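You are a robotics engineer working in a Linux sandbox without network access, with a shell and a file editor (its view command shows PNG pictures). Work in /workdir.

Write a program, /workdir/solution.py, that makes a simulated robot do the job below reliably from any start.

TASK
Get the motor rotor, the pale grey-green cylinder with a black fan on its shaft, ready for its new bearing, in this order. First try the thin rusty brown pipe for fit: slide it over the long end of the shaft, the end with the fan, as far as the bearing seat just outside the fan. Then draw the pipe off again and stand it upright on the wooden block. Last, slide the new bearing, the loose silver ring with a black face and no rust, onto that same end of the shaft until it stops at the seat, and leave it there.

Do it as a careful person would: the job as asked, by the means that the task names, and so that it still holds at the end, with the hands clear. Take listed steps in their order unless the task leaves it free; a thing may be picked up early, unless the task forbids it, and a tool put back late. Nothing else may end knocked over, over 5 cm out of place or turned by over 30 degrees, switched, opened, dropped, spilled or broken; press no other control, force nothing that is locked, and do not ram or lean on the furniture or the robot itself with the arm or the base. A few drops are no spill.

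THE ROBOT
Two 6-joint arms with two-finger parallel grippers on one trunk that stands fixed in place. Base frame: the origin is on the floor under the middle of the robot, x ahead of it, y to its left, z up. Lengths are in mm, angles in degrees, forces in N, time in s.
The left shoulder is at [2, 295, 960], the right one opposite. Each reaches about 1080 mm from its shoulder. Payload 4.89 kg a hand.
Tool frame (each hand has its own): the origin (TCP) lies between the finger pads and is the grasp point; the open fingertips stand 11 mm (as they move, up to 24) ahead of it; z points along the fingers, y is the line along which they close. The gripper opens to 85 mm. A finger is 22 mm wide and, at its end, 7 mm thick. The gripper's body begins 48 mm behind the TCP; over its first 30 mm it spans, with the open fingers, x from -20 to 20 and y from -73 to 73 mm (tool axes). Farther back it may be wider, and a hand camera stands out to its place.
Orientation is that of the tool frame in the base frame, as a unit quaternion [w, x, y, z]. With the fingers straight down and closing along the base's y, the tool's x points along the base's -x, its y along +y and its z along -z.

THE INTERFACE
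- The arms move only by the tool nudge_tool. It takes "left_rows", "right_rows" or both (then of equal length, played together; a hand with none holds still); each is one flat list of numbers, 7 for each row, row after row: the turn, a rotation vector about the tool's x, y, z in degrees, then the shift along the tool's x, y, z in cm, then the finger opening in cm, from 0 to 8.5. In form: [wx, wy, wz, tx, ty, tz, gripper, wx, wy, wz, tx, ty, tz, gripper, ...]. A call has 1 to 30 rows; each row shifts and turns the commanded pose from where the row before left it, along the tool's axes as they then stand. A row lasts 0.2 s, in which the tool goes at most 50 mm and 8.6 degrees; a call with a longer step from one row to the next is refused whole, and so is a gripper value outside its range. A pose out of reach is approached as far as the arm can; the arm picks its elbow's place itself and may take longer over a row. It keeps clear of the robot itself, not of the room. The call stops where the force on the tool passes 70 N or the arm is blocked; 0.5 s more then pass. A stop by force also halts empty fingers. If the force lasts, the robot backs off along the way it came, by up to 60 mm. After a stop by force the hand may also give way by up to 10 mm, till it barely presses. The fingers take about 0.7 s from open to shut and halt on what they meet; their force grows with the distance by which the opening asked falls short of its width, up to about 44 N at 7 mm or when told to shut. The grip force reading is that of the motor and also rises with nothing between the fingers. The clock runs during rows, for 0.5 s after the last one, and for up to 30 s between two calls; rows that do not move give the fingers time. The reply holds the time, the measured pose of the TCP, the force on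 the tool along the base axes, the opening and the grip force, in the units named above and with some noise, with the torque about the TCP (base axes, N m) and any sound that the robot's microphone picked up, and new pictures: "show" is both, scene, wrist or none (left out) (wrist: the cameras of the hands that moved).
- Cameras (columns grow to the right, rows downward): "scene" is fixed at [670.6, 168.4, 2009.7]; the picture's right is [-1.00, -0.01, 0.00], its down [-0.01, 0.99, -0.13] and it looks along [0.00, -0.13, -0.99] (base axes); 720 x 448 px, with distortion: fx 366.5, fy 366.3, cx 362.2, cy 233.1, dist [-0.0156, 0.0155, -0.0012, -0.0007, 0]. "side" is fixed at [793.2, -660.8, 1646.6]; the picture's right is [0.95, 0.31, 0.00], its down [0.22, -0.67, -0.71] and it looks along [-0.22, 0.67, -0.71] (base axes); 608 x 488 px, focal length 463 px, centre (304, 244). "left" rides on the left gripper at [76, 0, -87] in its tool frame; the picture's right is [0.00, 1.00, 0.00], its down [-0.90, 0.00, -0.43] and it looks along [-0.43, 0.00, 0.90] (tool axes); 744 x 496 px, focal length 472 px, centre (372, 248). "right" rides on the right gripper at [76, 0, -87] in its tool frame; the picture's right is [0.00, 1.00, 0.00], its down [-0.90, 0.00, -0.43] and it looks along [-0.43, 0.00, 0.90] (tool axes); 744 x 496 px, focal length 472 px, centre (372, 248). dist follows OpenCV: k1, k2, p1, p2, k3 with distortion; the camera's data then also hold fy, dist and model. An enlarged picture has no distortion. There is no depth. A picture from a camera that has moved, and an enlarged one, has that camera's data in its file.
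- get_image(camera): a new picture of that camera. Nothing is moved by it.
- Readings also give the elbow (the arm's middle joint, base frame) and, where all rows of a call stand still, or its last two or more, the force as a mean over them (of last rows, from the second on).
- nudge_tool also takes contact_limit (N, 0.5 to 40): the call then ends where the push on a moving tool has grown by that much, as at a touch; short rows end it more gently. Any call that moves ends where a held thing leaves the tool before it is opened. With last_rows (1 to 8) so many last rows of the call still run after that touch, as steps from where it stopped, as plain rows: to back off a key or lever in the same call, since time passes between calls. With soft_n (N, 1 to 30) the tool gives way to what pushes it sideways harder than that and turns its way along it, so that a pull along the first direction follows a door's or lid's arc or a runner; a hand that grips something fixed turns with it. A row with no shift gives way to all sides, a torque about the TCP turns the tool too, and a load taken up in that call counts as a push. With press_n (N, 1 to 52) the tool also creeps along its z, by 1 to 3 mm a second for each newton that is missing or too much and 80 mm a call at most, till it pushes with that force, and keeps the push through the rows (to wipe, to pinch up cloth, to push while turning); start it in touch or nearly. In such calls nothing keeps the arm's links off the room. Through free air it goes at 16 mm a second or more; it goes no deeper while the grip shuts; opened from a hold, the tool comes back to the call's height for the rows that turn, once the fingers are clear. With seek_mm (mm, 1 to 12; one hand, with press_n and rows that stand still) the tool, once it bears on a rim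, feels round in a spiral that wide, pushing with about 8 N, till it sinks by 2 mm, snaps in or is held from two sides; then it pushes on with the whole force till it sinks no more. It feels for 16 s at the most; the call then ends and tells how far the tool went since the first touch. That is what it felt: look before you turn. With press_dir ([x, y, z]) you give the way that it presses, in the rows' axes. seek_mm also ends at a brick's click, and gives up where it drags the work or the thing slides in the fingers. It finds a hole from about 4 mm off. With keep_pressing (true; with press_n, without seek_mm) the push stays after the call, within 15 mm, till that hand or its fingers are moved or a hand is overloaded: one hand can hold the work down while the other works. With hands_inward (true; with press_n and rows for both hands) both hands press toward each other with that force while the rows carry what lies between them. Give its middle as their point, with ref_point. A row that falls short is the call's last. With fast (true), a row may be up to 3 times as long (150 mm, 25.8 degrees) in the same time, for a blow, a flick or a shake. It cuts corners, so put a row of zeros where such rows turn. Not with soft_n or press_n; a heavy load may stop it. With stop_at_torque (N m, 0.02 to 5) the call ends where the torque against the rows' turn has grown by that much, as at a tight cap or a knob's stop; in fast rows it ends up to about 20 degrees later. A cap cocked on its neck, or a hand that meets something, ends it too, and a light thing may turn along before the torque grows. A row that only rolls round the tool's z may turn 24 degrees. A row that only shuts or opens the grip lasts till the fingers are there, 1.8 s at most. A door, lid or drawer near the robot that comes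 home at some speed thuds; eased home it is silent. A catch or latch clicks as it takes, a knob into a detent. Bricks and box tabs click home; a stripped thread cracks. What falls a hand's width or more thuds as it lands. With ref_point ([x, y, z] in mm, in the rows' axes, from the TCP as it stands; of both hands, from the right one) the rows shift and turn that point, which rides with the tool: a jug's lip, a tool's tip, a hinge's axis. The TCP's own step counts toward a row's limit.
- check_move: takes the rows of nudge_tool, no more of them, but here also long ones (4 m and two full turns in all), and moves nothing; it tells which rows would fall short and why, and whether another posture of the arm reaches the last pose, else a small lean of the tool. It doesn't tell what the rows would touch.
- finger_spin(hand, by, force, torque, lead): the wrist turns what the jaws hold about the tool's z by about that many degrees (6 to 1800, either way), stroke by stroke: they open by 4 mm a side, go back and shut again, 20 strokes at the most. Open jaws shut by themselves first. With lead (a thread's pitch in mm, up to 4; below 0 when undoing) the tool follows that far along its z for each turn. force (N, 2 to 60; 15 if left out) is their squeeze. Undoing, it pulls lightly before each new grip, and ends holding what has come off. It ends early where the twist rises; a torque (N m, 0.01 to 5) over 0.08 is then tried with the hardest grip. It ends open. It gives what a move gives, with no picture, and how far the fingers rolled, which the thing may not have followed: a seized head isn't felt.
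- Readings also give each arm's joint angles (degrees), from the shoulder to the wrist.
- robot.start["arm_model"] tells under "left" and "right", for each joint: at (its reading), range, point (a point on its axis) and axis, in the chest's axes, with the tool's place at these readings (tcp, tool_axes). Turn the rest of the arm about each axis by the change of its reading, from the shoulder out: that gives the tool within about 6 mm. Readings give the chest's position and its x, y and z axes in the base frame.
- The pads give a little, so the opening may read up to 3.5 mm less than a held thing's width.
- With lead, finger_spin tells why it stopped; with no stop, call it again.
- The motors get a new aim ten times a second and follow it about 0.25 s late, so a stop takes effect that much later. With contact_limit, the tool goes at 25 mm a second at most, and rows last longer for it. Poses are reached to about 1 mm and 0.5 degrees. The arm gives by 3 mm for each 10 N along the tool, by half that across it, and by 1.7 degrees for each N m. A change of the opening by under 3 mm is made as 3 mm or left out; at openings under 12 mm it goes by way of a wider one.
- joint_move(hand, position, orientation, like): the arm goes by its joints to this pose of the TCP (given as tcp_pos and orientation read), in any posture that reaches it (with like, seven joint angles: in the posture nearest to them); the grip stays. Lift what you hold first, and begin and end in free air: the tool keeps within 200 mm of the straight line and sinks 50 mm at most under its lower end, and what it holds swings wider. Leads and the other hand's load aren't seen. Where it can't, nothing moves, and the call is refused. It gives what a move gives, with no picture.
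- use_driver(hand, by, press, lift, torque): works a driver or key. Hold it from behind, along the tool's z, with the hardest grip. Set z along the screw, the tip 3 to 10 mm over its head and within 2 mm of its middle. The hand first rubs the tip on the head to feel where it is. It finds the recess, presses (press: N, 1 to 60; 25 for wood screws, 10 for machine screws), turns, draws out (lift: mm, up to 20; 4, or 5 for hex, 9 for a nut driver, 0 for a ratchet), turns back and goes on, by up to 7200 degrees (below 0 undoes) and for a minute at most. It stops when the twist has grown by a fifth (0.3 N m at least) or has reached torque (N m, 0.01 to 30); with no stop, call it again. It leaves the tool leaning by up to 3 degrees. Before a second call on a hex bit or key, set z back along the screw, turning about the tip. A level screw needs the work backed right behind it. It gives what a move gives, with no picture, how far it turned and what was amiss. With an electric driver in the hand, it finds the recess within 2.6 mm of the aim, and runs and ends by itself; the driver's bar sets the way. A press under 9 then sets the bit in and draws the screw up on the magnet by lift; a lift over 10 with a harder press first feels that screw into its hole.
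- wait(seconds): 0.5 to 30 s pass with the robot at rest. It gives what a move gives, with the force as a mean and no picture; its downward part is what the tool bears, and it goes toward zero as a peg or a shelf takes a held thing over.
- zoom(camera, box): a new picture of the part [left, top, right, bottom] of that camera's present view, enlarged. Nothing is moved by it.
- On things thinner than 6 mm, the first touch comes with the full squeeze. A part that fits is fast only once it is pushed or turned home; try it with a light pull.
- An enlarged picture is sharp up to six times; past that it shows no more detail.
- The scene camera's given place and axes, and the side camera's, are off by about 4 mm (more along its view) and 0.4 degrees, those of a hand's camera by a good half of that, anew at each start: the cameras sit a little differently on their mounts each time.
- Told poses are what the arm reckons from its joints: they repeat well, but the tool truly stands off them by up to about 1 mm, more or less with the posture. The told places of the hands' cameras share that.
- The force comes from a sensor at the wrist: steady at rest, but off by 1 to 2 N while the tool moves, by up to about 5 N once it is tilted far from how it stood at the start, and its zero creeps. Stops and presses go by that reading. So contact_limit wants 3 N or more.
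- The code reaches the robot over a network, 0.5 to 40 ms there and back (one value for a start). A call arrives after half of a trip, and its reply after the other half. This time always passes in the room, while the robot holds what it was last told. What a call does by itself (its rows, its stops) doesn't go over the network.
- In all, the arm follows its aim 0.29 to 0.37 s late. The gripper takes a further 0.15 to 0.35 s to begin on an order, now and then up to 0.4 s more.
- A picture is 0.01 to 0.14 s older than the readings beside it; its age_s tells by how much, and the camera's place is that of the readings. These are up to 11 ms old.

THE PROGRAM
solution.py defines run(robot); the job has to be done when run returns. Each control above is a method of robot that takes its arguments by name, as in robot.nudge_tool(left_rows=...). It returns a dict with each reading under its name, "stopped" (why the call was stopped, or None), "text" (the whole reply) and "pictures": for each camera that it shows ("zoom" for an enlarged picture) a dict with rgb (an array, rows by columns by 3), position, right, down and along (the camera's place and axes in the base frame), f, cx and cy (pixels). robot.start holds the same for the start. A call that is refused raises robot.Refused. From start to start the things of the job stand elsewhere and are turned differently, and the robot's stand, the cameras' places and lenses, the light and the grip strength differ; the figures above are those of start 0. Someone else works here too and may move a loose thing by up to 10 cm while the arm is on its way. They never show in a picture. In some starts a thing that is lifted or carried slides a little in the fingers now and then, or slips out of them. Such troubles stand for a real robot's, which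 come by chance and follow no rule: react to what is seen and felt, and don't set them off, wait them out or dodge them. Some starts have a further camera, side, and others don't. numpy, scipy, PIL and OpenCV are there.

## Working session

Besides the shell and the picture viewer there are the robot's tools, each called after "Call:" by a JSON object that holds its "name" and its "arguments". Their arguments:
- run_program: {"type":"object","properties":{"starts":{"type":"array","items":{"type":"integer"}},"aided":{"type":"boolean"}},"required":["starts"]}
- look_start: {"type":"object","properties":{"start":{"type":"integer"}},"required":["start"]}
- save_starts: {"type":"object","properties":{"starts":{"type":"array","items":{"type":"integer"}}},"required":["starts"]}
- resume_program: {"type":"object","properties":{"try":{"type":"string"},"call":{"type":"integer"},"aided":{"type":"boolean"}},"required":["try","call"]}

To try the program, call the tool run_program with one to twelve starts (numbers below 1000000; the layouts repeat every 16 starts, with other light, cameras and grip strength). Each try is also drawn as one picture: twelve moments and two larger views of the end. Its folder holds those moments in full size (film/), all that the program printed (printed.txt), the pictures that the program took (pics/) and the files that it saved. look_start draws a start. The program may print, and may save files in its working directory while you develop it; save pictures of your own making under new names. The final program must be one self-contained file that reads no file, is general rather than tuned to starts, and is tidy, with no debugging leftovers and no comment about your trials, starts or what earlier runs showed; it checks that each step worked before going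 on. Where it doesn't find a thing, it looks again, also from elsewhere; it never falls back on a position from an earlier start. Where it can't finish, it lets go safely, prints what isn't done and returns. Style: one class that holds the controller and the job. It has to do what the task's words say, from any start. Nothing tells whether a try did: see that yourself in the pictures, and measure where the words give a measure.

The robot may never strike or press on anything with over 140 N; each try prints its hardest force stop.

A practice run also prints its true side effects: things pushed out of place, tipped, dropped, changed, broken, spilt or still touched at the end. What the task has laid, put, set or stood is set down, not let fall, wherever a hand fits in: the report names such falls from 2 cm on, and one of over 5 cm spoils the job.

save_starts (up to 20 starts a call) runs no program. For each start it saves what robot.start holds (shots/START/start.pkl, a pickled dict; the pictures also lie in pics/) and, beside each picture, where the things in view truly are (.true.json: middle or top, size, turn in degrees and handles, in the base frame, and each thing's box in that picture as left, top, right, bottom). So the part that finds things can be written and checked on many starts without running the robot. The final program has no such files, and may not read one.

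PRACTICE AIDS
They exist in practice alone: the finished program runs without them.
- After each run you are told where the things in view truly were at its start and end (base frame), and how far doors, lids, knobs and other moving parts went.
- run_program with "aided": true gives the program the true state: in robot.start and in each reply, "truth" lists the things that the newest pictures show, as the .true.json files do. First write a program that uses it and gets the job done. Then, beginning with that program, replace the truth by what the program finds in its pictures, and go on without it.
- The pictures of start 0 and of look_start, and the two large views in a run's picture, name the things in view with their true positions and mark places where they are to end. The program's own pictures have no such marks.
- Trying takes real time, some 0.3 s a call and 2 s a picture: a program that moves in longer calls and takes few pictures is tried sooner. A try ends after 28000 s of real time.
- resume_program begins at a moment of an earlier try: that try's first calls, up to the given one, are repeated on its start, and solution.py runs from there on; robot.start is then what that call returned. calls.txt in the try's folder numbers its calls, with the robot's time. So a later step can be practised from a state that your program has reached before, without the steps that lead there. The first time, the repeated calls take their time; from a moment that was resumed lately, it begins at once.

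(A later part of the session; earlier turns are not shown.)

```bash
cd /workdir/dev; wc -l main.py; cat mk.sh; sed -n 1,420p main.py
```

```text
1202 main.py
#!/bin/sh
cd /workdir
case "$1" in
final) cp dev/main.py solution.py;;
inject) cat dev/main.py dev/hook.py dev/inject.py > solution.py;;
*) cat dev/main.py dev/hook.py > solution.py;;
esac
python3 -m py_compile solution.py && wc -l solution.py
"""Get a motor rotor ready for its new bearing.

The right hand tries the pipe on the shaft, stands it on the block and slides the bearing up to its seat.
The left hand passes the bearing across where it lies beyond the right hand's reach.
Things are spotted by their colours, placed by fitting their outlines to the hand cameras' pictures,
and brought home by touch. Lengths are in mm, angles in degrees, and poses are 4 x 4 matrices.
"""
from itertools import product
from types import SimpleNamespace

import cv2
import numpy as np
from numpy.linalg import inv, norm
from scipy.spatial.distance import cdist
from scipy.spatial.transform import Rotation

UP = np.array([0.0, 0.0, 1.0])


# Poses

def unit(vector):
    return np.asarray(vector, float) / norm(vector)


def pose_of(origin, axes=np.eye(3)):
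    pose = np.eye(4)
    pose[:3, :3], pose[:3, 3] = axes, origin
    return pose


def step_of(shift=(0, 0, 0), turn=(0, 0, 0)):
    return pose_of(shift, Rotation.from_rotvec(turn, degrees=True).as_matrix())


def frame_of(origin, z, y):
    z = unit(z)
    x = unit(np.cross(y, z))
    return pose_of(origin, np.column_stack([x, np.cross(z, x), z]))


def carry(pose, points):
    return np.asarray(points, float) @ pose[:3, :3].T + pose[:3, 3]


def raised(pose, height):
    return pose_of(height * UP) @ pose


def backed(tool, distance):
    return tool @ pose_of([0, 0, -distance])


def rolled(pose, step=15):
    """The pose turned about its own z axis, all the way round."""
    return [pose @ step_of(turn=(0, 0, angle)) for angle in np.arange(0, 360, step)]


def difference(start, end):
    """The shift and the turn from one pose to another, in the axes of the first."""
    step = inv(start) @ end
    return step[:3, 3], Rotation.from_matrix(step[:3, :3]).as_rotvec(degrees=True)


def line(start, end, stride):
    shift, turn = difference(start, end)
    count = int(max(norm(shift) / stride, norm(turn) / 8.0)) + 1
    return [start @ step_of(shift * k / count, turn * k / count) for k in range(1, count + 1)]


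def corners(xs, ys, zs):
    return np.array([[x, y, z] for x in xs for y in ys for z in zs], float)


# The things of the job, each in a frame of its own with z along its axis.
#   body: the tubes it is made of (from z, to z, bore's radius, radius), round a core of this half length and width
#   sides, rims, lines: the edges that show, each with the way the brightness steps outward (0: either)
#   rough: how far its edges may seem off, being bevelled or worn
#   rests: the poses it may lie in, from a frame on the bench whose x runs along the thing
#   props: how far the block may lift and pitch that frame
#   looks: its colours from above, as patches (from x, to x, half width, colour) within a window;
#          what lies outside its range of greys, or is too yellow for it, counts as mere ground
#   doubt: how far a first guess of its pose may be off, along and about its own axes
#   grips: its poses in the tool frame when held, its y pointing to the hand; the first one is fit for the shaft
#   pinches: further grips, good only for dragging it
#   twins: its poses that cannot be told apart
#   play: how far it may have slid in the fingers between two looks
#   perch: how high over the shaft's axis it is held so that the camera sees both

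def thing_of(body=(), core=(0, 0), sides=(), rims=(), lines=(), rough=0.12, props=(), **more):
    return SimpleNamespace(body=body, core=core, sides=sides, rims=rims, lines=lines, rough=rough, props=props, **more)


def looks_of(greys=(-np.inf, np.inf), yellow=0.17, **more):
    return SimpleNamespace(greys=greys, yellow=yellow, **more)


def end_for_end(length):
    return np.eye(4), step_of((0, 0, length), (0, 180, 0))


def grip_of(tilt, station, depth):
    """The fingers are tilted so far from the thing's axis and point at this station of it, so deep ahead."""
    c, s = np.cos(np.radians(tilt)), np.sin(np.radians(tilt))
    return frame_of((0, 0, depth), (s, 0, -c), (-c, 0, -s)) @ pose_of((0, 0, -station))


ROTOR = thing_of(
    name='rotor',
    body=[(-233, -205, 0, 6.0), (-205, -180.5, 0, 11.0), (-180.5, -65, 0, 34.0), (-65, -31, 0, 12.0),
          (-52, -37, 43, 54.0), (-37, -31.5, 43, 55.0), (-31, -12, 0, 10.7), (-12, 0, 0, 8.5), (0, 4.5, 0, 8.7),
          (4.5, 31, 0, 7.4), (31, 46.6, 0, 5.0)],
    sides=[(-172, -80, 34.1, -1), (-36.5, -32, 54.9, 0), (-29, -13.5, 10.8, 0), (-11, -0.5, 8.55, 0), (1, 4, 8.7, 0),
           (5.5, 29.5, 7.45, 0), (35, 45.5, 5.2, 0)],
    rims=[(-180.5, 33.8, -1), (-69.6, 33.9, 0), (-36.8, 54.9, 0), (-31.2, 54.9, 1), (-12, 8.5, -1), (0.1, 8.6, 0),
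          (4.5, 7.55, 0), (46.6, 4.85, 0)],
    rests=[step_of((-100, 0, 0), (0, 0, angle)) @ frame_of((100, 0, 62), (0.9866, 0, 0.1633), UP)
           for angle in range(-12, 13, 6)], doubt=(7, 3, 8, 0.3, 3.5, 0),
    looks=looks_of(height=50, cell=4.0, turns=range(0, 360, 8), window=(-215, 55, 68), patches=[
        (-184, -72, 34, (0.75, -0.05, 0.0)), (-58, -28, 54, (-1.2, 0.0, -0.1)), (-15, 35, 8, (0.3, 0.0, 0.0))]))
PIPE = thing_of(
    name='pipe', body=[(0, 131, 8.7, 12.0), (131, 135, 8.7, 13.7)],
    sides=[(1, 126, 12.0, 0)], rims=[(0, 12.0, 0), (135, 13.7, 0), (135, 8.7, 1)],
    rests=[frame_of((-67.5 * way, 0, 12), (way, 0, 0.012), UP) for way in (1, -1)],
    props=[(38, 0), (23, 20), (23, -20)], doubt=(5, 3, 5, 0.6, 4, 0),
    looks=looks_of(height=12, cell=2.5, turns=range(0, 180, 5), window=(-105, 105, 26), greys=(-1.0, 0.3), patches=[
        (-105, 105, 12, (0.15, -0.08, -0.05)), (-67.5, 67.5, 12, (-0.3, 0.15, 0.1))]),
    grips=[grip_of(60, 65.7, 19.6) @ end for end in end_for_end(135)],
    pinches=[grip_of(tilt, station, depth) @ end for tilt, depth in ((75, 17.3), (90, 21.5))
             for station in (70, 95, 115, 130) for end in end_for_end(135)],
    twins=[np.eye(4)], width=24.0, play=(0.5, 2, 2, 2, 0.3, 0), perch=-12.0)
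BEARING = thing_of(
    name='bearing', rough=0.22, body=[(0, 12, 8.5, 19.9)],
    sides=[(1, 11, 20.0, 0)], rims=[(11.8, 19.55, 0), (11.8, 17.1, 1), (11.8, 11.6, -1), (11.8, 8.65, 1)],
    rests=[np.eye(4)], props=[(38, 0)], doubt=(3, 3, 2.5, 0.5, 0.5, 0),
    looks=looks_of(height=12, cell=1.25, turns=(0,), window=(0, 0, 26), patches=[
        (0, 0, 20, (0.5, 0.0, 0.0)), (0, 0, 16.6, (-0.5, 0.0, 0.0)),
        (0, 0, 11.6, (0.6, 0.0, 0.0)), (0, 0, 8.5, (-0.4, 0.0, 0.0))]),
    grips=[grip_of(38, 19.3, 9.0)], pinches=[grip_of(tilt, 5, 19.0) for tilt in (15, -15, -35)],
    twins=end_for_end(12), width=40.0, play=(0.5, 2, 1.5, 0, 0, 0), perch=38.0)
BEARING_ON_EDGE = thing_of(
    body=BEARING.body, rests=[frame_of((0, -6 * way, 20), (0, way, 0), UP) for way in (1, -1)],
    doubt=(3, 2, 4, 1, 10, 0),
    looks=looks_of(height=33, cell=2.0, turns=range(0, 180, 15), window=(-34, 34, 24), greys=(-0.2, np.inf), patches=[
        (-18, 18, 6, (0.6, 0.0, -0.05))]))
BLOCK = thing_of(
    name='block', body=[(-38, 0, 0, 0)], core=(50, 45),
    lines=[edge for s in (-1, 1) for edge in (((-45, 44.3 * s, 0), (45, 44.3 * s, 0), (0, s, 0), -1),
                                              ((49.3 * s, -40, 0), (49.3 * s, 40, 0), (s, 0, 0), -1))],
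    rests=[step_of((0, 0, 38), (0, 0, angle)) for angle in (0, 90)], doubt=(6, 6, 3, 0.2, 0.2, 5),
    looks=looks_of(height=38, cell=4.0, turns=range(0, 180, 8), window=(-68, 68, 63), yellow=np.inf, patches=[
        (-50, 50, 45, (0.7, 0.2, 0.3))]))
THINGS = (ROTOR, PIPE, BEARING, BLOCK)

# Stations along the shaft, from the seat outward: the shoulder behind the seat, the step up from the thread,
# the tip, and free air.
SHOULDER, STEP, TIP, CLEAR = -12.0, 32.0, 46.6, 60.0
SHAFT_END = corners((-14, 14), (-14, 14), (-30, TIP))


def gap_to(thing, pose, points):
    """The distance of each point from the thing's body."""
    local = carry(inv(pose), points)
    z0, z1, _, radius = np.array(thing.body).T[..., None]
    across = norm(np.maximum(np.abs(local[:, :2]) - thing.core, 0), axis=1) - radius
    along = np.maximum(z0 - local[:, 2], local[:, 2] - z1)
    return np.hypot(np.maximum(across, 0), np.maximum(along, 0)).min(0)


def balls_of(thing, pose):
    """Rows of centre and radius that fill the thing's body."""
    return np.array([(*carry(pose, (0, 0, z)), radius) for z0, z1, _, radius in thing.body
                     for z in np.arange(z0 + 2, z1, 15)])


def extent_of(thing):
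    return np.vstack([corners(*np.outer(np.add(thing.core, radius), (-1, 1)), (z0, z1))
                      for z0, z1, _, radius in thing.body])


def middle_of(thing, pose):
    return carry(pose, (0, 0, (thing.body[0][0] + thing.body[-1][1]) / 2))


# The robot

CAMERA = frame_of((75.7, 0.0, -86.4), (-0.4305, 0, 0.9026), (-0.9026, 0, -0.4305))
DOWNWARD = frame_of((0, 0, 0), -UP, (0, 1, 0))
PARK = {'left': pose_of((420, 480, 1240)) @ DOWNWARD, 'right': pose_of((420, -480, 1240)) @ DOWNWARD}
REACH = (450, 1150, -650, 650)
WIDE_OPEN, ASTRIDE, LEEWAY = 85.0, 28.0, 14.0  # finger openings, and how much wider they are than a part
OPEN_FINGERS = thing_of(lines=[edge for s in (-1, 1) for edge in (
    ((-10.4, 42.45 * s, -12), (-10.4, 42.45 * s, 5), (-1, 0, 0), 1),
    ((-6, 42.45 * s, 11.2), (6, 42.45 * s, 11.2), (0, 0, 1), 1),
    ((10.5, 49.7 * s, -24), (10.5, 49.7 * s, 6), (0, s, 0), 0),
    ((10.5, 44.5 * s, -25.2), (10.5, 48.7 * s, -25.2), (0, 0, -1), 0),
    ((9.5, 44 * s, 10.5), (9.5, 48.7 * s, 10.5), (1, 0, 1), 1))])


def hands_for(point):
    return ['left', 'right'] if point[1] > 170 else ['right', 'left']


def fingertip(width):
    """How far the fingertips stand ahead of the TCP at this opening."""
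    return -32.0 + np.sqrt(57.0 ** 2 - (width / 2 - 5.0) ** 2)


def fingertips(width):
    return corners((-11, 11), (-width / 2 - 7, width / 2 + 7), (fingertip(width),))


def hand_balls(width, tool):
    """Rows of centre and radius that cover the hand and its camera."""
    balls = [(*corner, 0) for corner in fingertips(width)]
    for s in (-1, 1):
        balls += [(0, s * (width / 2 + 4), fingertip(width) - 14, 12.5), (0, s * (width / 2 + 13), -15, 16),
                  (0, s * (width / 2 + 18), -42, 20), (0, 35 * s, -65, 25), (-52, 15 * s, -88, 22)]
    balls += [(0, 0, -z, 45) for z in (90, 130, 170, 210)] + [(50, 0, -108, 20), (80, 0, -98, 25)]
    return np.c_[carry(tool, np.array(balls)[:, :3]), np.array(balls)[:, 3]]


def arm_of(start, hand):
    model, chest = start['arm_model'][hand], np.array(start['chest position'])
    moving = norm(model['axis'], axis=1) > 0.5
    limits = np.array(model['range'])[moving] + [8, -8]
    limits[2, 0], limits[4] = 20, (20, 160)  # away from the stretched elbow and the flat wrist
    return SimpleNamespace(
        moving=moving, at=np.array(model['at'])[moving], limits=limits,
        points=np.array(model['point'])[moving] + chest, axes=[unit(axis) for axis in np.array(model['axis'])[moving]],
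        tool=frame_of(model['tcp'] + chest, model['tool_axes'][2], model['tool_axes'][1]))


def forward(arm, joints):
    """The tool's pose, and the place and axis of every joint, at these joint angles."""
    pose, points, axes = np.eye(4), [], []
    for point, axis, angle in zip(arm.points, arm.axes, np.radians(joints - arm.at)):
        points.append(carry(pose, point))
        axes.append(pose[:3, :3] @ axis)
        turn = cv2.Rodrigues(axis * angle)[0]
        pose = pose @ pose_of(point - turn @ point, turn)
    return pose @ arm.tool, np.array(points), np.array(axes)


def inverse(arm, tool, joints, slack=0.0):
    """Joint angles, sought from the given ones, that reach the pose with ease, or None."""
    limits = arm.limits + [-slack, slack]
    for _ in range(60):
        pose, points, axes = forward(arm, joints)
        turn = Rotation.from_matrix(tool[:3, :3] @ pose[:3, :3].T).as_rotvec()
        error = np.r_[(tool - pose)[:3, 3] / 300, turn]
        if norm(error) < 1e-4:
            return joints if abs(joints[5]) < limits[5, 1] else None
        slope = np.vstack([np.cross(axes, pose[:3, 3] - points).T / 300, axes.T])
        change = np.degrees(slope.T @ np.linalg.solve(slope @ slope.T + 1e-3 * np.eye(6), error))
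        joints = joints + change * min(1.0, 20.0 / np.abs(change).max())
        joints = np.r_[np.clip(joints[:5], *limits[:5].T), (joints[5] + 180) % 360 - 180]
    return None


# Pictures

def view_of(picture, mount=np.eye(4)):
    axes = Rotation.from_matrix(np.column_stack([picture[key] for key in ('right', 'down', 'along')])).as_matrix()
    dist = picture.get('dist')
    return SimpleNamespace(
        pose=pose_of(picture['position'], axes) @ mount, rgb=np.asarray(picture['rgb'], np.float32),
        focal=np.array([picture['f'], picture.get('fy') or picture['f']]),
        centre=np.array([picture['cx'], picture['cy']]) - 0.5,
        dist=np.zeros(5) if dist is None else np.asarray(dist, float),
        hidden=np.zeros(picture['rgb'].shape[:2], np.uint8))


def project(view, points):
    local = carry(inv(view.pose), points)
    x, y = np.moveaxis(np.clip(local[..., :2] / np.maximum(local[..., 2:], 1.0), -2.5, 2.5), -1, 0)
    k1, k2, p1, p2, k3 = view.dist
    r2 = np.minimum(x * x + y * y, 2.0)
    gain = 1 + r2 * (k1 + r2 * (k2 + r2 * k3))
    bent = np.stack([x * gain + 2 * p1 * x * y + p2 * (r2 + 2 * x * x),
                     y * gain + 2 * p2 * x * y + p1 * (r2 + 2 * y * y)], -1)
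    return bent * view.focal + view.centre


def sample(image, pixels):
    return cv2.remap(image, np.ascontiguousarray(pixels, np.float32), None, cv2.INTER_LINEAR)


def visible(view, pixels, margin=4):
    rows, columns = view.hidden.shape
    u, v = np.moveaxis(np.round(pixels).astype(int), -1, 0)
    inside = (u >= margin) & (u < columns - margin) & (v >= margin) & (v < rows - margin)
    return inside & (view.hidden[np.clip(v, 0, rows - 1), np.clip(u, 0, columns - 1)] == 0)


def hide(view, points):
    """Mark the convex hull of the points as hiding what lies behind it."""
    hull = cv2.convexHull(project(view, points).astype(np.int32))
    cv2.fillConvexPoly(view.hidden, hull, 1)
    cv2.polylines(view.hidden, [hull], True, 1, 6)


def hide_fingers(view, tool, width):
    tip, half = fingertip(width), width / 2
    for s in (-1, 1):
        hide(view, carry(tool, corners((-11, 11), (s * half, s * (half + 8)), (tip - 45, tip))))
        hide(view, carry(tool, np.vstack([corners((-8, 8), (s * (half + 12),), (tip - 8,)),
                                          corners((-14, 14), (s * (half + 3), s * (half + 20)), (tip - 40,))])))
        hide(view, carry(tool, corners((-14, 18), (s * (half - 1), s * (half + 45)), (tip - 75, tip - 33))))


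def without(view, thing, pose):
    """A copy of the view in which the thing at this pose hides what lies behind it."""
    view = SimpleNamespace(**{**vars(view), 'hidden': view.hidden.copy()})
    angles = np.linspace(0, 2 * np.pi, 24)
    for z0, z1, _, radius in thing.body:
        hide(view, carry(pose, [(radius * np.cos(a), radius * np.sin(a), z) for a in angles for z in (z0, z1)]))
    return view


def outline(thing, eye):
    """The edge points seen from the eye: rows of place, tangent, outward direction and brightness step."""
    rows = []
    heading, distance = np.arctan2(eye[1], eye[0]), np.hypot(eye[0], eye[1])
    for z0, z1, radius, sign in thing.sides:
        for side in (-1, 1) if distance > 1.2 * radius else ():
            angle = heading + side * np.arccos(radius / distance)
            c, s = np.cos(angle), np.sin(angle)
            rows += [[radius * c, radius * s, z, 0, 0, 1, c, s, 0, sign]
                     for z in np.linspace(z0, z1, int(3 * np.sqrt(z1 - z0)))]
    for z, radius, sign in thing.rims:
        angles = np.linspace(0, 2 * np.pi, int(11 * np.sqrt(radius)), endpoint=False)
        rows += [[radius * c, radius * s, z, -s, c, 0, c, s, 0, sign] for c, s in zip(np.cos(angles), np.sin(angles))]
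    if rows:
        places = np.array(rows)[:, :3]
        rays = (eye - places) / norm(eye - places, axis=1, keepdims=True)
        path = places[:, None] + rays[:, None] * np.geomspace(1.0, 250.0, 60)[:, None]
        across, along = np.hypot(path[..., 0], path[..., 1]), path[..., 2]
        blocked = np.any([(along > z0) & (along < z1) & (across < radius - 0.35) & (across >= bore)
                          for z0, z1, bore, radius in thing.body], axis=(0, 2))
        rows = [row for row, behind in zip(rows, blocked) if not behind]
    for start, end, outward, sign in thing.lines:
        rows += [[*place, *unit(np.subtract(end, start)), *outward, sign] for place in np.linspace(start, end, 20)]
    return np.reshape(rows, (-1, 10))


def edges_in(view, thing, pose):
    """Where the thing's edges fall in the view, and how they move with each of its six freedoms."""
    rows = outline(thing, carry(inv(pose), view.pose[:3, 3]))
    rows = rows[visible(view, project(view, carry(pose, rows[:, :3])))]
    places = carry(pose, rows[:, :3])
    pixels = project(view, places)
    tangent, outward = (project(view, carry(pose, rows[:, :3] + 0.1 * rows[:, k:k + 3])) - pixels for k in (3, 6))
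    normal = tangent[:, ::-1] * [1, -1] / (norm(tangent, axis=1, keepdims=True) + 1e-9)
    normal *= np.where((normal * outward).sum(1, keepdims=True) < 0, -1, 1)
    slope = np.stack([project(view, carry(pose @ step_of(d[:3], d[3:]), rows[:, :3])) - pixels
                      for d in 0.01 * np.eye(6)], -1) / 0.01
    noise = np.hypot(0.5, thing.rough * view.focal[0] / norm(places - view.pose[:3, 3], axis=1))
    return SimpleNamespace(pixels=pixels, normal=normal, slope=slope, sign=rows[:, 9], noise=noise)


def edge_field(view, blur):
    """For each pixel, the direction of its edge without and with the sign of the step."""
    image = cv2.GaussianBlur(np.log(view.rgb + 20), (0, 0), blur)
    gx, gy = (cv2.Sobel(image, cv2.CV_32F, *order) * (blur / 8) for order in ((1, 0), (0, 1)))
    power = (gx * gx + gy * gy).mean(2) + 0.06 ** 2
    return np.dstack([(gx * gx - gy * gy).mean(2) / power, 2 * (gx * gy).mean(2) / power,
                      gx.mean(2) / np.sqrt(power), gy.mean(2) / np.sqrt(power)])


def search(thing, pose, views, doubt):
    """The pose within the doubt whose outline lies best on the views' edges, by a narrowing random search."""
    random = np.random.default_rng(0)
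    mean, cover = np.zeros(6), np.diag(doubt ** 2)
    for _ in range(8):
        trials = random.multivariate_normal(np.zeros(6), cover, 1500)
        score, count = np.zeros(len(trials)), 0
        for view in views:
            edges = edges_in(view, thing, pose @ step_of(mean[:3], mean[3:]))
            if len(edges.pixels) < 5:
                continue
            pixels = edges.pixels + np.einsum('nij,tj->tni', edges.slope, trials, optimize=True)
            blur = np.clip(0.22 * np.median(pixels.std(0)), 1.0, 6.0)
            (nx, ny), sign = edges.normal.T, edges.sign
            weights = np.column_stack([(sign == 0) * (nx * nx - ny * ny), (sign == 0) * 2 * nx * ny,
                                       sign * nx, sign * ny])
            score += sample(edge_field(view, blur), pixels).reshape(len(trials), -1) @ weights.ravel()
            count += len(nx)
        score -= 0.003 * max(count, 1) * (((mean + trials) / (doubt + 1e-3)) ** 2).sum(1)
        best = trials[np.argsort(-score)[:30]]
        mean, cover = mean + best[:5].mean(0), np.cov(best.T) + 0.05 * cover
    return pose @ step_of(mean[:3], mean[3:])


def edge_offsets(view, edges, reach):
    """How far off each edge point the nearest edge of the picture lies, and its contrast."""
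    across = np.arange(-12, 12.5, 0.5)
    normal, sign = edges.normal[:, None], edges.sign[:, None]
    rungs = edges.pixels[:, None] + across[:, None] * normal
    profile = np.mean([sample(view.rgb, rungs + along * normal[..., ::-1] * [1, -1]) for along in range(-2, 3)], 0)
    profile = cv2.GaussianBlur(profile, (9, 1), 1.5)
    rise = np.gradient(profile, 0.5, axis=1)
    strength = np.where(sign == 0, np.sqrt((rise ** 2).mean(2)), sign * rise.mean(2))
    contrast = np.maximum(strength, 0) / (profile.mean(2) + 20)
    contrast = contrast / (contrast + 0.04)
    contrast *= (strength >= np.roll(strength, 1, 1)) & (strength > np.roll(strength, -1, 1))
    merit = contrast * np.exp(-0.5 * (across / reach[:, None]) ** 2)
    at, index = merit[:, 1:-1].argmax(1) + 1, np.arange(len(merit))
    before, top, after = (strength[index, at + k] for k in (-1, 0, 1))
    offset = across[at] + np.clip(0.25 * (after - before) / np.maximum(2 * top - before - after, 1e-6), -0.5, 0.5)
    return offset, contrast[index, at]


def fit(thing, guess, views, doubt):
    """The thing's pose near the guess, and the share of its outline that the views bear out."""
    doubt = np.asarray(doubt, float)
    pose = search(thing, guess, views, doubt)
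    stiffness = 1 / (doubt + 1e-3) ** 2
    for width in (3.0, 2.2, 1.6, 1.2, 1.0, 1.0):
        matrix, pull, matched = np.diag(stiffness), -stiffness * np.concatenate(difference(guess, pose)), []
```

```bash
cd /workdir/dev; sed -n 420,820p main.py
```

```text
        matrix, pull, matched = np.diag(stiffness), -stiffness * np.concatenate(difference(guess, pose)), []
        for view in views:
            edges = edges_in(view, thing, pose)
            if len(edges.pixels) < 5:
                continue
            offset, contrast = edge_offsets(view, edges, 1.5 * width * edges.noise)
            weight = 0.2 * (contrast / edges.noise / (1 + (offset / (width * edges.noise)) ** 2)) ** 2
            slope = np.einsum('ni,nij->nj', edges.normal, edges.slope)
            matrix += slope.T @ (weight[:, None] * slope)
            pull += slope.T @ (weight * offset)
            matched += list((contrast > 0.3) & (np.abs(offset) < 1.5 * edges.noise))
        step = np.linalg.solve(matrix, pull)
        pose = pose @ step_of(step[:3], step[3:])
    return pose, sum(matched) / (len(matched) + 10)


def mount_of(picture):
    """How a hand's camera sits off its told place, from the wide open fingers in its picture."""
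    view = view_of(picture)
    seen, support = fit(OPEN_FINGERS, view.pose @ inv(CAMERA), [view], (3, 3, 4, 0.01, 0.01, 0.15))
    return inv(CAMERA) @ inv(seen) @ view.pose if support > 0.3 else np.eye(4)


def colours_of(rgb):
    """Brightness, redness and yellowness, on scales where a change of light only shifts them."""
    red, green, blue = np.moveaxis(np.log(rgb + 12), -1, 0)
    return np.stack([(red + green + blue) / 3, red - green, green - blue], -1)


def rusty(view, pose):
    """Whether the view is rust brown, rather than grey or wooden, where the pipe would be at this pose."""
    pixels = project(view, carry(pose, corners((-6, 0, 6), (-6, 0, 6), range(10, 130, 5))))[None]
    patch = colours_of(sample(view.rgb, pixels))[visible(view, pixels)]
    tints = (patch - np.median(colours_of(view.rgb)[view.hidden == 0], axis=0)) @ (0, 1, -0.5)
    return len(tints) > 20 and tints.mean() > 0.035


def plan_of(view, area, height, cell):
    """The view laid flat on a level plane: each cell's place and colour, and whether it is seen."""
    xs, ys = np.arange(area[0], area[1], cell), np.arange(area[2], area[3], cell)
    points = np.stack(np.broadcast_arrays(xs[:, None], ys, height), -1)
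    pixels = project(view, points)
    span = cell * view.focal[0] / norm(points.mean((0, 1)) - view.pose[:3, 3])
    image = colours_of(sample(cv2.GaussianBlur(view.rgb, (0, 0), max(0.4 * span, 0.3)), pixels))
    return SimpleNamespace(points=points, image=image, seen=visible(view, pixels, 1), span=span)


def around(point, half):
    return point[0] - half, point[0] + half, point[1] - half, point[1] + half


def agreement(views, height):
    """The share of the level plane at this height on which the grain of two views, apart along y, agrees."""
    plans = [plan_of(view, REACH, height, 3.0) for view in views]
    both = cv2.erode((plans[0].seen & plans[1].seen).astype(np.uint8), np.ones((15, 15))) > 0
    a, b = (np.gradient(plan.image[..., 0], axis=1) for plan in plans)
    ab, aa, bb = (cv2.GaussianBlur(product, (0, 0), 4) for product in (a * b, a * a, b * b))
    return (np.maximum(2 * ab / (aa + bb + 1e-5), 0)[both] ** 4).sum() / (both.sum() + 1000)


def blend(image, kernel):
    return cv2.filter2D(image, -1, kernel, borderType=cv2.BORDER_CONSTANT)


def covered(u, v, u0, u1, half):
    return np.hypot(u, v) < half if u0 == u1 else (u > u0) & (u < u1) & (np.abs(v) < half)


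def likenesses(thing, view, area, level, count):
    """The frames on a level surface where the view looks most like the thing lying there, best first."""
    looks, gain = thing.looks, np.float32([1, 3, 3])
    plan = plan_of(view, area, level + looks.height, looks.cell)
    if not plan.seen.any():
        return []
    image = plan.image - np.median(plan.image[plan.seen], axis=0)
    ground = (image[..., 0] < looks.greys[0]) | (image[..., 0] > looks.greys[1]) | (image[..., 2] > looks.yellow)
    image *= gain * (plan.seen & ~ground)[..., None]
    size = int(np.hypot(np.abs(looks.window[:2]).max(), looks.window[2]) / looks.cell) + 1
    x, y = np.mgrid[-size:size + 1, -size:size + 1] * looks.cell
    best, heading = np.full(plan.seen.shape, -1.0), np.zeros(plan.seen.shape)
    for turn in looks.turns:
        c, s = np.cos(np.radians(turn)), np.sin(np.radians(turn))
        u, v = x * c + y * s, y * c - x * s
        window = covered(u, v, *looks.window).astype(np.float32)
        window /= window.sum()
        model = np.zeros((*u.shape, 3), np.float32)
        for *patch, colour in looks.patches:
            model[covered(u, v, *patch)] = colour * gain
        model = cv2.GaussianBlur(model, (0, 0), max(0.5, 0.7 / plan.span))
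        model -= (model * window[..., None]).sum((0, 1))
        common = sum(blend(image[..., k], model[..., k] * window) for k in range(3))
        varied = blend((image ** 2).sum(2), window) - (blend(image, window) ** 2).sum(2)
        expected = ((model ** 2).sum(2) * window).sum()
        score = common / np.sqrt((varied + 0.15 * expected) * expected) * plan.seen
        heading[score > best] = turn
        best = np.maximum(best, score)
    frames = []
    while len(frames) < count and best.max() > 0.27:
        at = np.unravel_index(best.argmax(), best.shape)
        frames.append(step_of(plan.points[at] - looks.height * UP, (0, 0, heading[at])))
        best[norm(plan.points - plan.points[at], axis=-1) < 60] = -1
    return frames


class RotorJob:
    """The controller and the job. One hand works at a time; a step that fails raises RuntimeError."""

    def __init__(self, robot):
        self.robot = robot
        self.reading = robot.start
        self.arms = {hand: arm_of(robot.start, hand) for hand in PARK}
        self.mounts = {hand: mount_of(robot.start['pictures'][hand]) for hand in PARK}
        self.opening = dict.fromkeys(PARK, WIDE_OPEN)
        self.hand = 'left'
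        self.part = None  # what the working hand holds
        self.held = None  # that part's pose in the tool frame
        self.aim = np.zeros(2)  # where that part is steered, across the shaft's measured axis
        self.places = {}  # each thing's pose as last known
        self.sources = {}  # the tool's pose where each part was taken off the bench
        self.bumps = []  # points where the fingers met something unknown
        self.bench = None
        self.overview = None
        self.random = np.random.default_rng(0)

    # Moving

    def tool(self):
        w, x, y, z = self.reading[self.hand + '_orientation']
        return pose_of(self.reading[self.hand + '_tcp_pos'], Rotation.from_quat([x, y, z, w]).as_matrix())

    def joints(self, hand):
        return np.array(self.reading[hand + '_joint angles'])[self.arms[hand].moving]

    def width(self):
        return self.reading[self.hand + '_width']

    def follow(self, path, **options):
        """Lead the tool through the poses; returns whether it was stopped on the way."""
        last = self.tool()
        for first in range(0, len(path), 30):
            rows = []
            for pose in path[first:first + 30]:
                shift, turn = difference(last, pose)
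                rows += [*turn, *shift / 10, self.opening[self.hand] / 10]
                last = pose
            self.reading = self.robot.nudge_tool(**{self.hand + '_rows': [float(v) for v in rows]}, **options)
            self.check_hold()
            if self.reading['stopped']:
                return True
        return False

    def check_hold(self):
        if self.part is None:
            return
        self.places[self.part.name] = self.tool() @ self.held
        if self.width() < self.part.width - 5:
            part, self.part = self.part, None
            raise RuntimeError(f'the {part.name} has left the fingers')

    def move(self, goal):
        if self.follow(line(self.tool(), goal, 20.0)):
            raise RuntimeError('the hand was stopped on its way')

    def feel(self, goal, stride, limit=4.0):
        """Go straight and slowly toward the goal; returns whether something was touched."""
        return self.follow(line(self.tool(), goal, stride), contact_limit=limit)

    def set_fingers(self, opening):
        self.opening[self.hand] = opening
        self.follow([self.tool()])

    def rest(self):
        self.reading = self.robot.wait(seconds=0.6)
        self.check_hold()

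    def gap(self, balls, ignore):
        """How far the balls, rows of centre and radius, are from the known things and from the bumps."""
        gaps = [gap_to(thing, self.places[thing.name], balls[:, :3]) for thing in THINGS
                if thing.name in self.places and all(thing is not other for other in ignore)]
        gaps += [norm(balls[:, :3] - bump, axis=1) for bump in self.bumps]
        return min(((gap - balls[:, 3]).min() for gap in gaps), default=np.inf)

    def room(self, hand, joints, ignore=None):
        """How far the arm, its hand and its load are from the bench and from the things on it."""
        tool, points, _ = forward(self.arms[hand], joints)
        links = np.c_[np.linspace(points[2:5], points[3:6], 5).reshape(-1, 3), np.full(15, 60.0)]
        if self.part is None or self.part is ignore:
            width, load = self.opening[hand] if ignore is None else ignore.width + LEEWAY, np.zeros((0, 4))
        else:
            width, load = self.part.width, balls_of(self.part, tool @ self.held)
        balls = np.vstack([links, hand_balls(width, tool)])
        lowest = np.r_[balls[:, 2] - balls[:, 3], load[:, 2]].min()
        return lowest - self.bench, self.gap(np.vstack([balls, load]), [ignore, self.part])

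    def strain(self, hand, tool, ignore=None, near=None):
        """How awkward a pose is for this hand; infinite where it is out of reach or has no room."""
        arm = self.arms[hand]
        joints = inverse(arm, tool, arm.at) if tool[2, 2] < -0.2 else None
        if joints is None:
            return np.inf
        height, gap = self.room(hand, joints, ignore)
        if height < -1 or gap < 1:
            return np.inf
        outward = unit((tool[:3, 3] - arm.points[0]) * [1, 1, 0])
        excess = [(60 - joints[2]) / 30, (abs(joints[4] - 90) - 35) / 25, (abs(joints[5]) - 140) / 20,
                  (40 - gap) / 20, -2 * tool[:3, 2] @ outward]
        swing = np.abs(joints - (self.joints(hand) if near is None else near)).sum()
        return (np.maximum(excess, 0) ** 2).sum() + 4 * tool[2, 2] + swing / 400

    def choose(self, hand, options, stations, ignore=None, near=None):
        """The option whose stations, a list of tool poses, suit the hand best, or None."""
        costs = [max(self.strain(hand, tool, ignore, near) for tool in stations(option)) for option in options]
        return options[np.argmin(costs)] if min(costs, default=np.inf) < np.inf else None

    def pivot(self):
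        """The point that a way is laid for, in the tool frame: the leading end of the load, or the TCP."""
        return np.zeros(3) if self.part is None else self.held[:3, 3]

    def crossing(self, start, end, lean, bow, swerve):
        """A path that turns the tool as the joints would, or None where it lacks reach or room.

        Midway the tool leans outward, which lengthens the arm's reach; toward its end the path bows to the robot
        and swerves to the side.
        """
        arm = self.arms[self.hand]
        first, last = inverse(arm, start, self.joints(self.hand), 8.0), inverse(arm, end, arm.at)
        if first is None or last is None:
            return None
        here, there = carry(start, self.pivot()), carry(end, self.pivot())
        outward = unit(((here + there) / 2 - arm.points[0]) * [1, 1, 0])
        detour = swerve * np.cross(outward, UP) - bow * outward

        def pose_at(t):
            turned = step_of(turn=np.cross(outward, UP) * lean * np.sin(np.pi * t))
            turned = turned @ forward(arm, first + t * (last - first))[0]
            place = here + t * (there - here) + detour * np.sin(np.pi * t ** 2)
            return pose_of(place, turned[:3, :3]) @ pose_of(-self.pivot())

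        swing = sum(norm(difference(pose_at(t), pose_at(t + 0.2))[1]) for t in np.linspace(0, 0.8, 5))
        path, joints = [], first
        for t in np.linspace(0, 1, int(max(norm(there - here) / 22, swing / 6.5)) + 2):
            path.append(pose_at(t))
            joints = inverse(arm, path[-1], joints, 8.0 * (1 - t))
            if joints is None or min(np.subtract(self.room(self.hand, joints), (30, 12))) < 0:
                return None
        return path

    def route(self, start, goal):
        """Poses that lead up, across as low as there is room, and down to the goal, or None."""
        heights = [carry(pose, self.pivot())[2] for pose in (start, goal)]
        manners = [(0, 0, 0), (30, 0, 0)]
        if self.part is not None:
            manners += [(0, 20, 0), (0, 40, 0), (0, 0, 40), (0, 0, -40)]
        ways = sorted(product(np.r_[0:100:10, 100:350:25], manners), key=lambda way: way[0] + 2 * abs(way[1][2]))
        for rise, manner in ways:
            ends = [raised(pose, max(min(heights) + rise - height, 0)) for pose, height in zip((start, goal), heights)]
            path = self.crossing(*ends, *manner)
            if path:
                return [start, *path, goal]
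        return None

    def stride(self, start, end):
        """A load goes slowly, and slower still in the direction in which it would roll away if it fell."""
        if self.part is None:
            return 30.0
        way = (end - start)[:3, 3]
        sideways = abs(np.cross((start @ self.held)[:3, 2], UP) @ way) / (norm(way) + 1e-6)
        return 5.0 / max(sideways, 0.3)

    def travel(self, goal):
        """Go to the goal by a free way; only the empty hand may go round by its parking place."""
        poses = self.route(self.tool(), goal)
        if poses is None and self.part is None and goal is not PARK[self.hand]:
            self.park()
            poses = self.route(self.tool(), goal)
        if poses is None:
            raise RuntimeError('there is no free way for the hand')
        stopped = self.follow([pose for leg in zip(poses, poses[1:]) for pose in line(*leg, self.stride(*leg))])
        shift, turn = difference(self.tool(), goal)
        if stopped or norm(shift) > 8 or norm(turn) > 3:
            raise RuntimeError('the hand did not get where it was sent')

    def back_away(self):
        """Draw a low hand back along its fingers, or up and toward the robot where the arm lacks reach for that."""
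        tool, arm = self.tool(), self.arms[self.hand]
        inward = unit((arm.points[0] - tool[:3, 3]) * [1, 1, 0])
        goals = [backed(tool, distance) for distance in (70, 50, 30)]
        goals += [pose_of(distance * inward + 60 * UP) @ tool for distance in (0, 20, 40, 60)]
        goals = [goal for goal in goals if inverse(arm, goal, self.joints(self.hand)) is not None]
        if goals and tool[2, 3] < self.bench + 180:
            self.feel(goals[0], 5.0, 12.0)

    def park(self):
        if norm(difference(self.tool(), PARK[self.hand])[0]) > 10:
            self.travel(PARK[self.hand])

    def use(self, hand):
        if hand != self.hand:
            self.park()
            self.hand = hand

    # Seeing

    def view(self, box=None):
        """A picture from the working hand's camera, enlarged if a box is given, with its fingers masked."""
        if box is None:
            self.rest()
            picture = self.robot.get_image(camera=self.hand)['pictures'][self.hand]
        else:
            picture = self.robot.zoom(camera=self.hand, box=box)['pictures']['zoom']
        view = view_of(picture, self.mounts[self.hand])
        hide_fingers(view, self.tool(), self.width())
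        return view

    def enlarged(self, view, points):
        """A new picture of the part of the view that holds the points."""
        size = np.array(view.hidden.shape[::-1])
        pixels = project(view, points)
        low, high = np.clip([pixels.min(0) - 15, pixels.max(0) + 15], 0, size)
        half = size * np.clip(((high - low) / size).max(), 0.25, 0.9) / 2
        middle = np.clip((low + high) / 2, half, size - half)
        return self.view([int(v) for v in (*(middle - half), *(middle + half))])

    def measure_bench(self):
        """Find the bench's height as the level on which two pictures from above agree."""
        self.bench = min(self.reading[hand + '_tcp_pos'][2] for hand in PARK) - 150
        self.use('right')
        for ahead in (540, 640):
            views = []
            for side in (-320, -140):
                self.travel(pose_of((ahead, side, PARK['right'][2, 3])) @ DOWNWARD)
                views.append(self.view())
            heights = np.arange(600.0, self.bench, 6.0)
            for spread in (np.arange(-6.0, 6.1, 0.75), 0):
                scores = [agreement(views, height) for height in heights]
                heights = heights[np.argmax(scores)] + spread
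            if max(scores) > 0.02:
                self.bench = float(heights)
                return
        raise RuntimeError('the bench was not found')

    def fixed_view(self, camera):
        return view_of(self.robot.get_image(camera=camera)['pictures'][camera])

    def fixed_views(self):
        yield self.overview
        self.park()
        yield from (self.fixed_view(camera) for camera in ('scene', 'side') if camera in self.robot.start['pictures'])

    def guises(self, thing):
        """The ways the thing may look: a bearing that has been handled may have landed on its edge."""
        return [thing, BEARING_ON_EDGE] if thing is BEARING and thing.name in self.sources else [thing]

    def leads(self, thing):
        """Points to look at for the thing, each with the side to look from.

        First comes where it last was, then the shaft, then what the fixed cameras suggest, then the whole bench.
        """
        if thing.name in self.places:
            for side in (UP, self.places[thing.name][:3, 2]):
                yield middle_of(thing, self.places[thing.name]), side
        if thing.name in self.sources:
            yield self.places['rotor'][:3, 3], self.places['rotor'][:3, 2]
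        for view in self.fixed_views():
            for guise in self.guises(thing):
                for frame in likenesses(guise, view, REACH, self.bench, 3):
                    yield middle_of(guise, frame @ guise.rests[0]), UP
        for y in np.arange(REACH[2] + 150, REACH[3], 200):
            for x in (700, 900):
                yield np.array([x, y, self.bench]), UP

    def look_at(self, point, side):
        """A view of the point from above and from that side, each time another, or None if no hand gets one."""
        aim = pose_of(-carry(CAMERA, 330 * unit((0, -0.17, 1))))
        headings = rolled(DOWNWARD @ step_of(turn=(0, 0, self.random.uniform(0, 45))), 45)
        options = [pose_of(point) @ heading @ step_of(turn=(0, pitch, 0)) @ aim
                   for heading in headings for pitch in (0, -20)]
        options = [tool for tool in options if unit((tool @ CAMERA)[:3, 3] - point) @ side > 0.5]
        for hand in hands_for(point):
            tool = self.choose(hand, options, lambda option: [option])
            if tool is not None:
                self.use(hand)
                self.opening[hand] = WIDE_OPEN
                self.travel(tool)
                return self.view()
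        return None

    def guesses(self, thing, view, point):
        """Poses that the view suggests for the thing near the point, each with its doubt."""
        block, loose = self.places.get('block'), np.maximum(thing.doubt, (4, 4, 4, 5, 4, 0))
        for guise in self.guises(thing):
            for frame in likenesses(guise, view, around(point, 220), self.bench, 2 + (thing.name in self.sources)):
                yield from ((frame @ rest, guise.doubt) for rest in guise.rests)
                ray = (view.pose - frame)[:3, 3]
                for lift, pitch in guise.props if block is not None and norm((frame - block)[:2, 3]) < 140 else ():
                    propped = pose_of(ray * lift / ray[2]) @ frame @ step_of(turn=(0, pitch, 0))
                    yield from ((propped @ rest, loose) for rest in guise.rests)
        if thing.name in self.places:
            last = self.places[thing.name]
            yield last, loose
            if thing.props and block is not None and norm((last - block)[:2, 3]) < 60:
```

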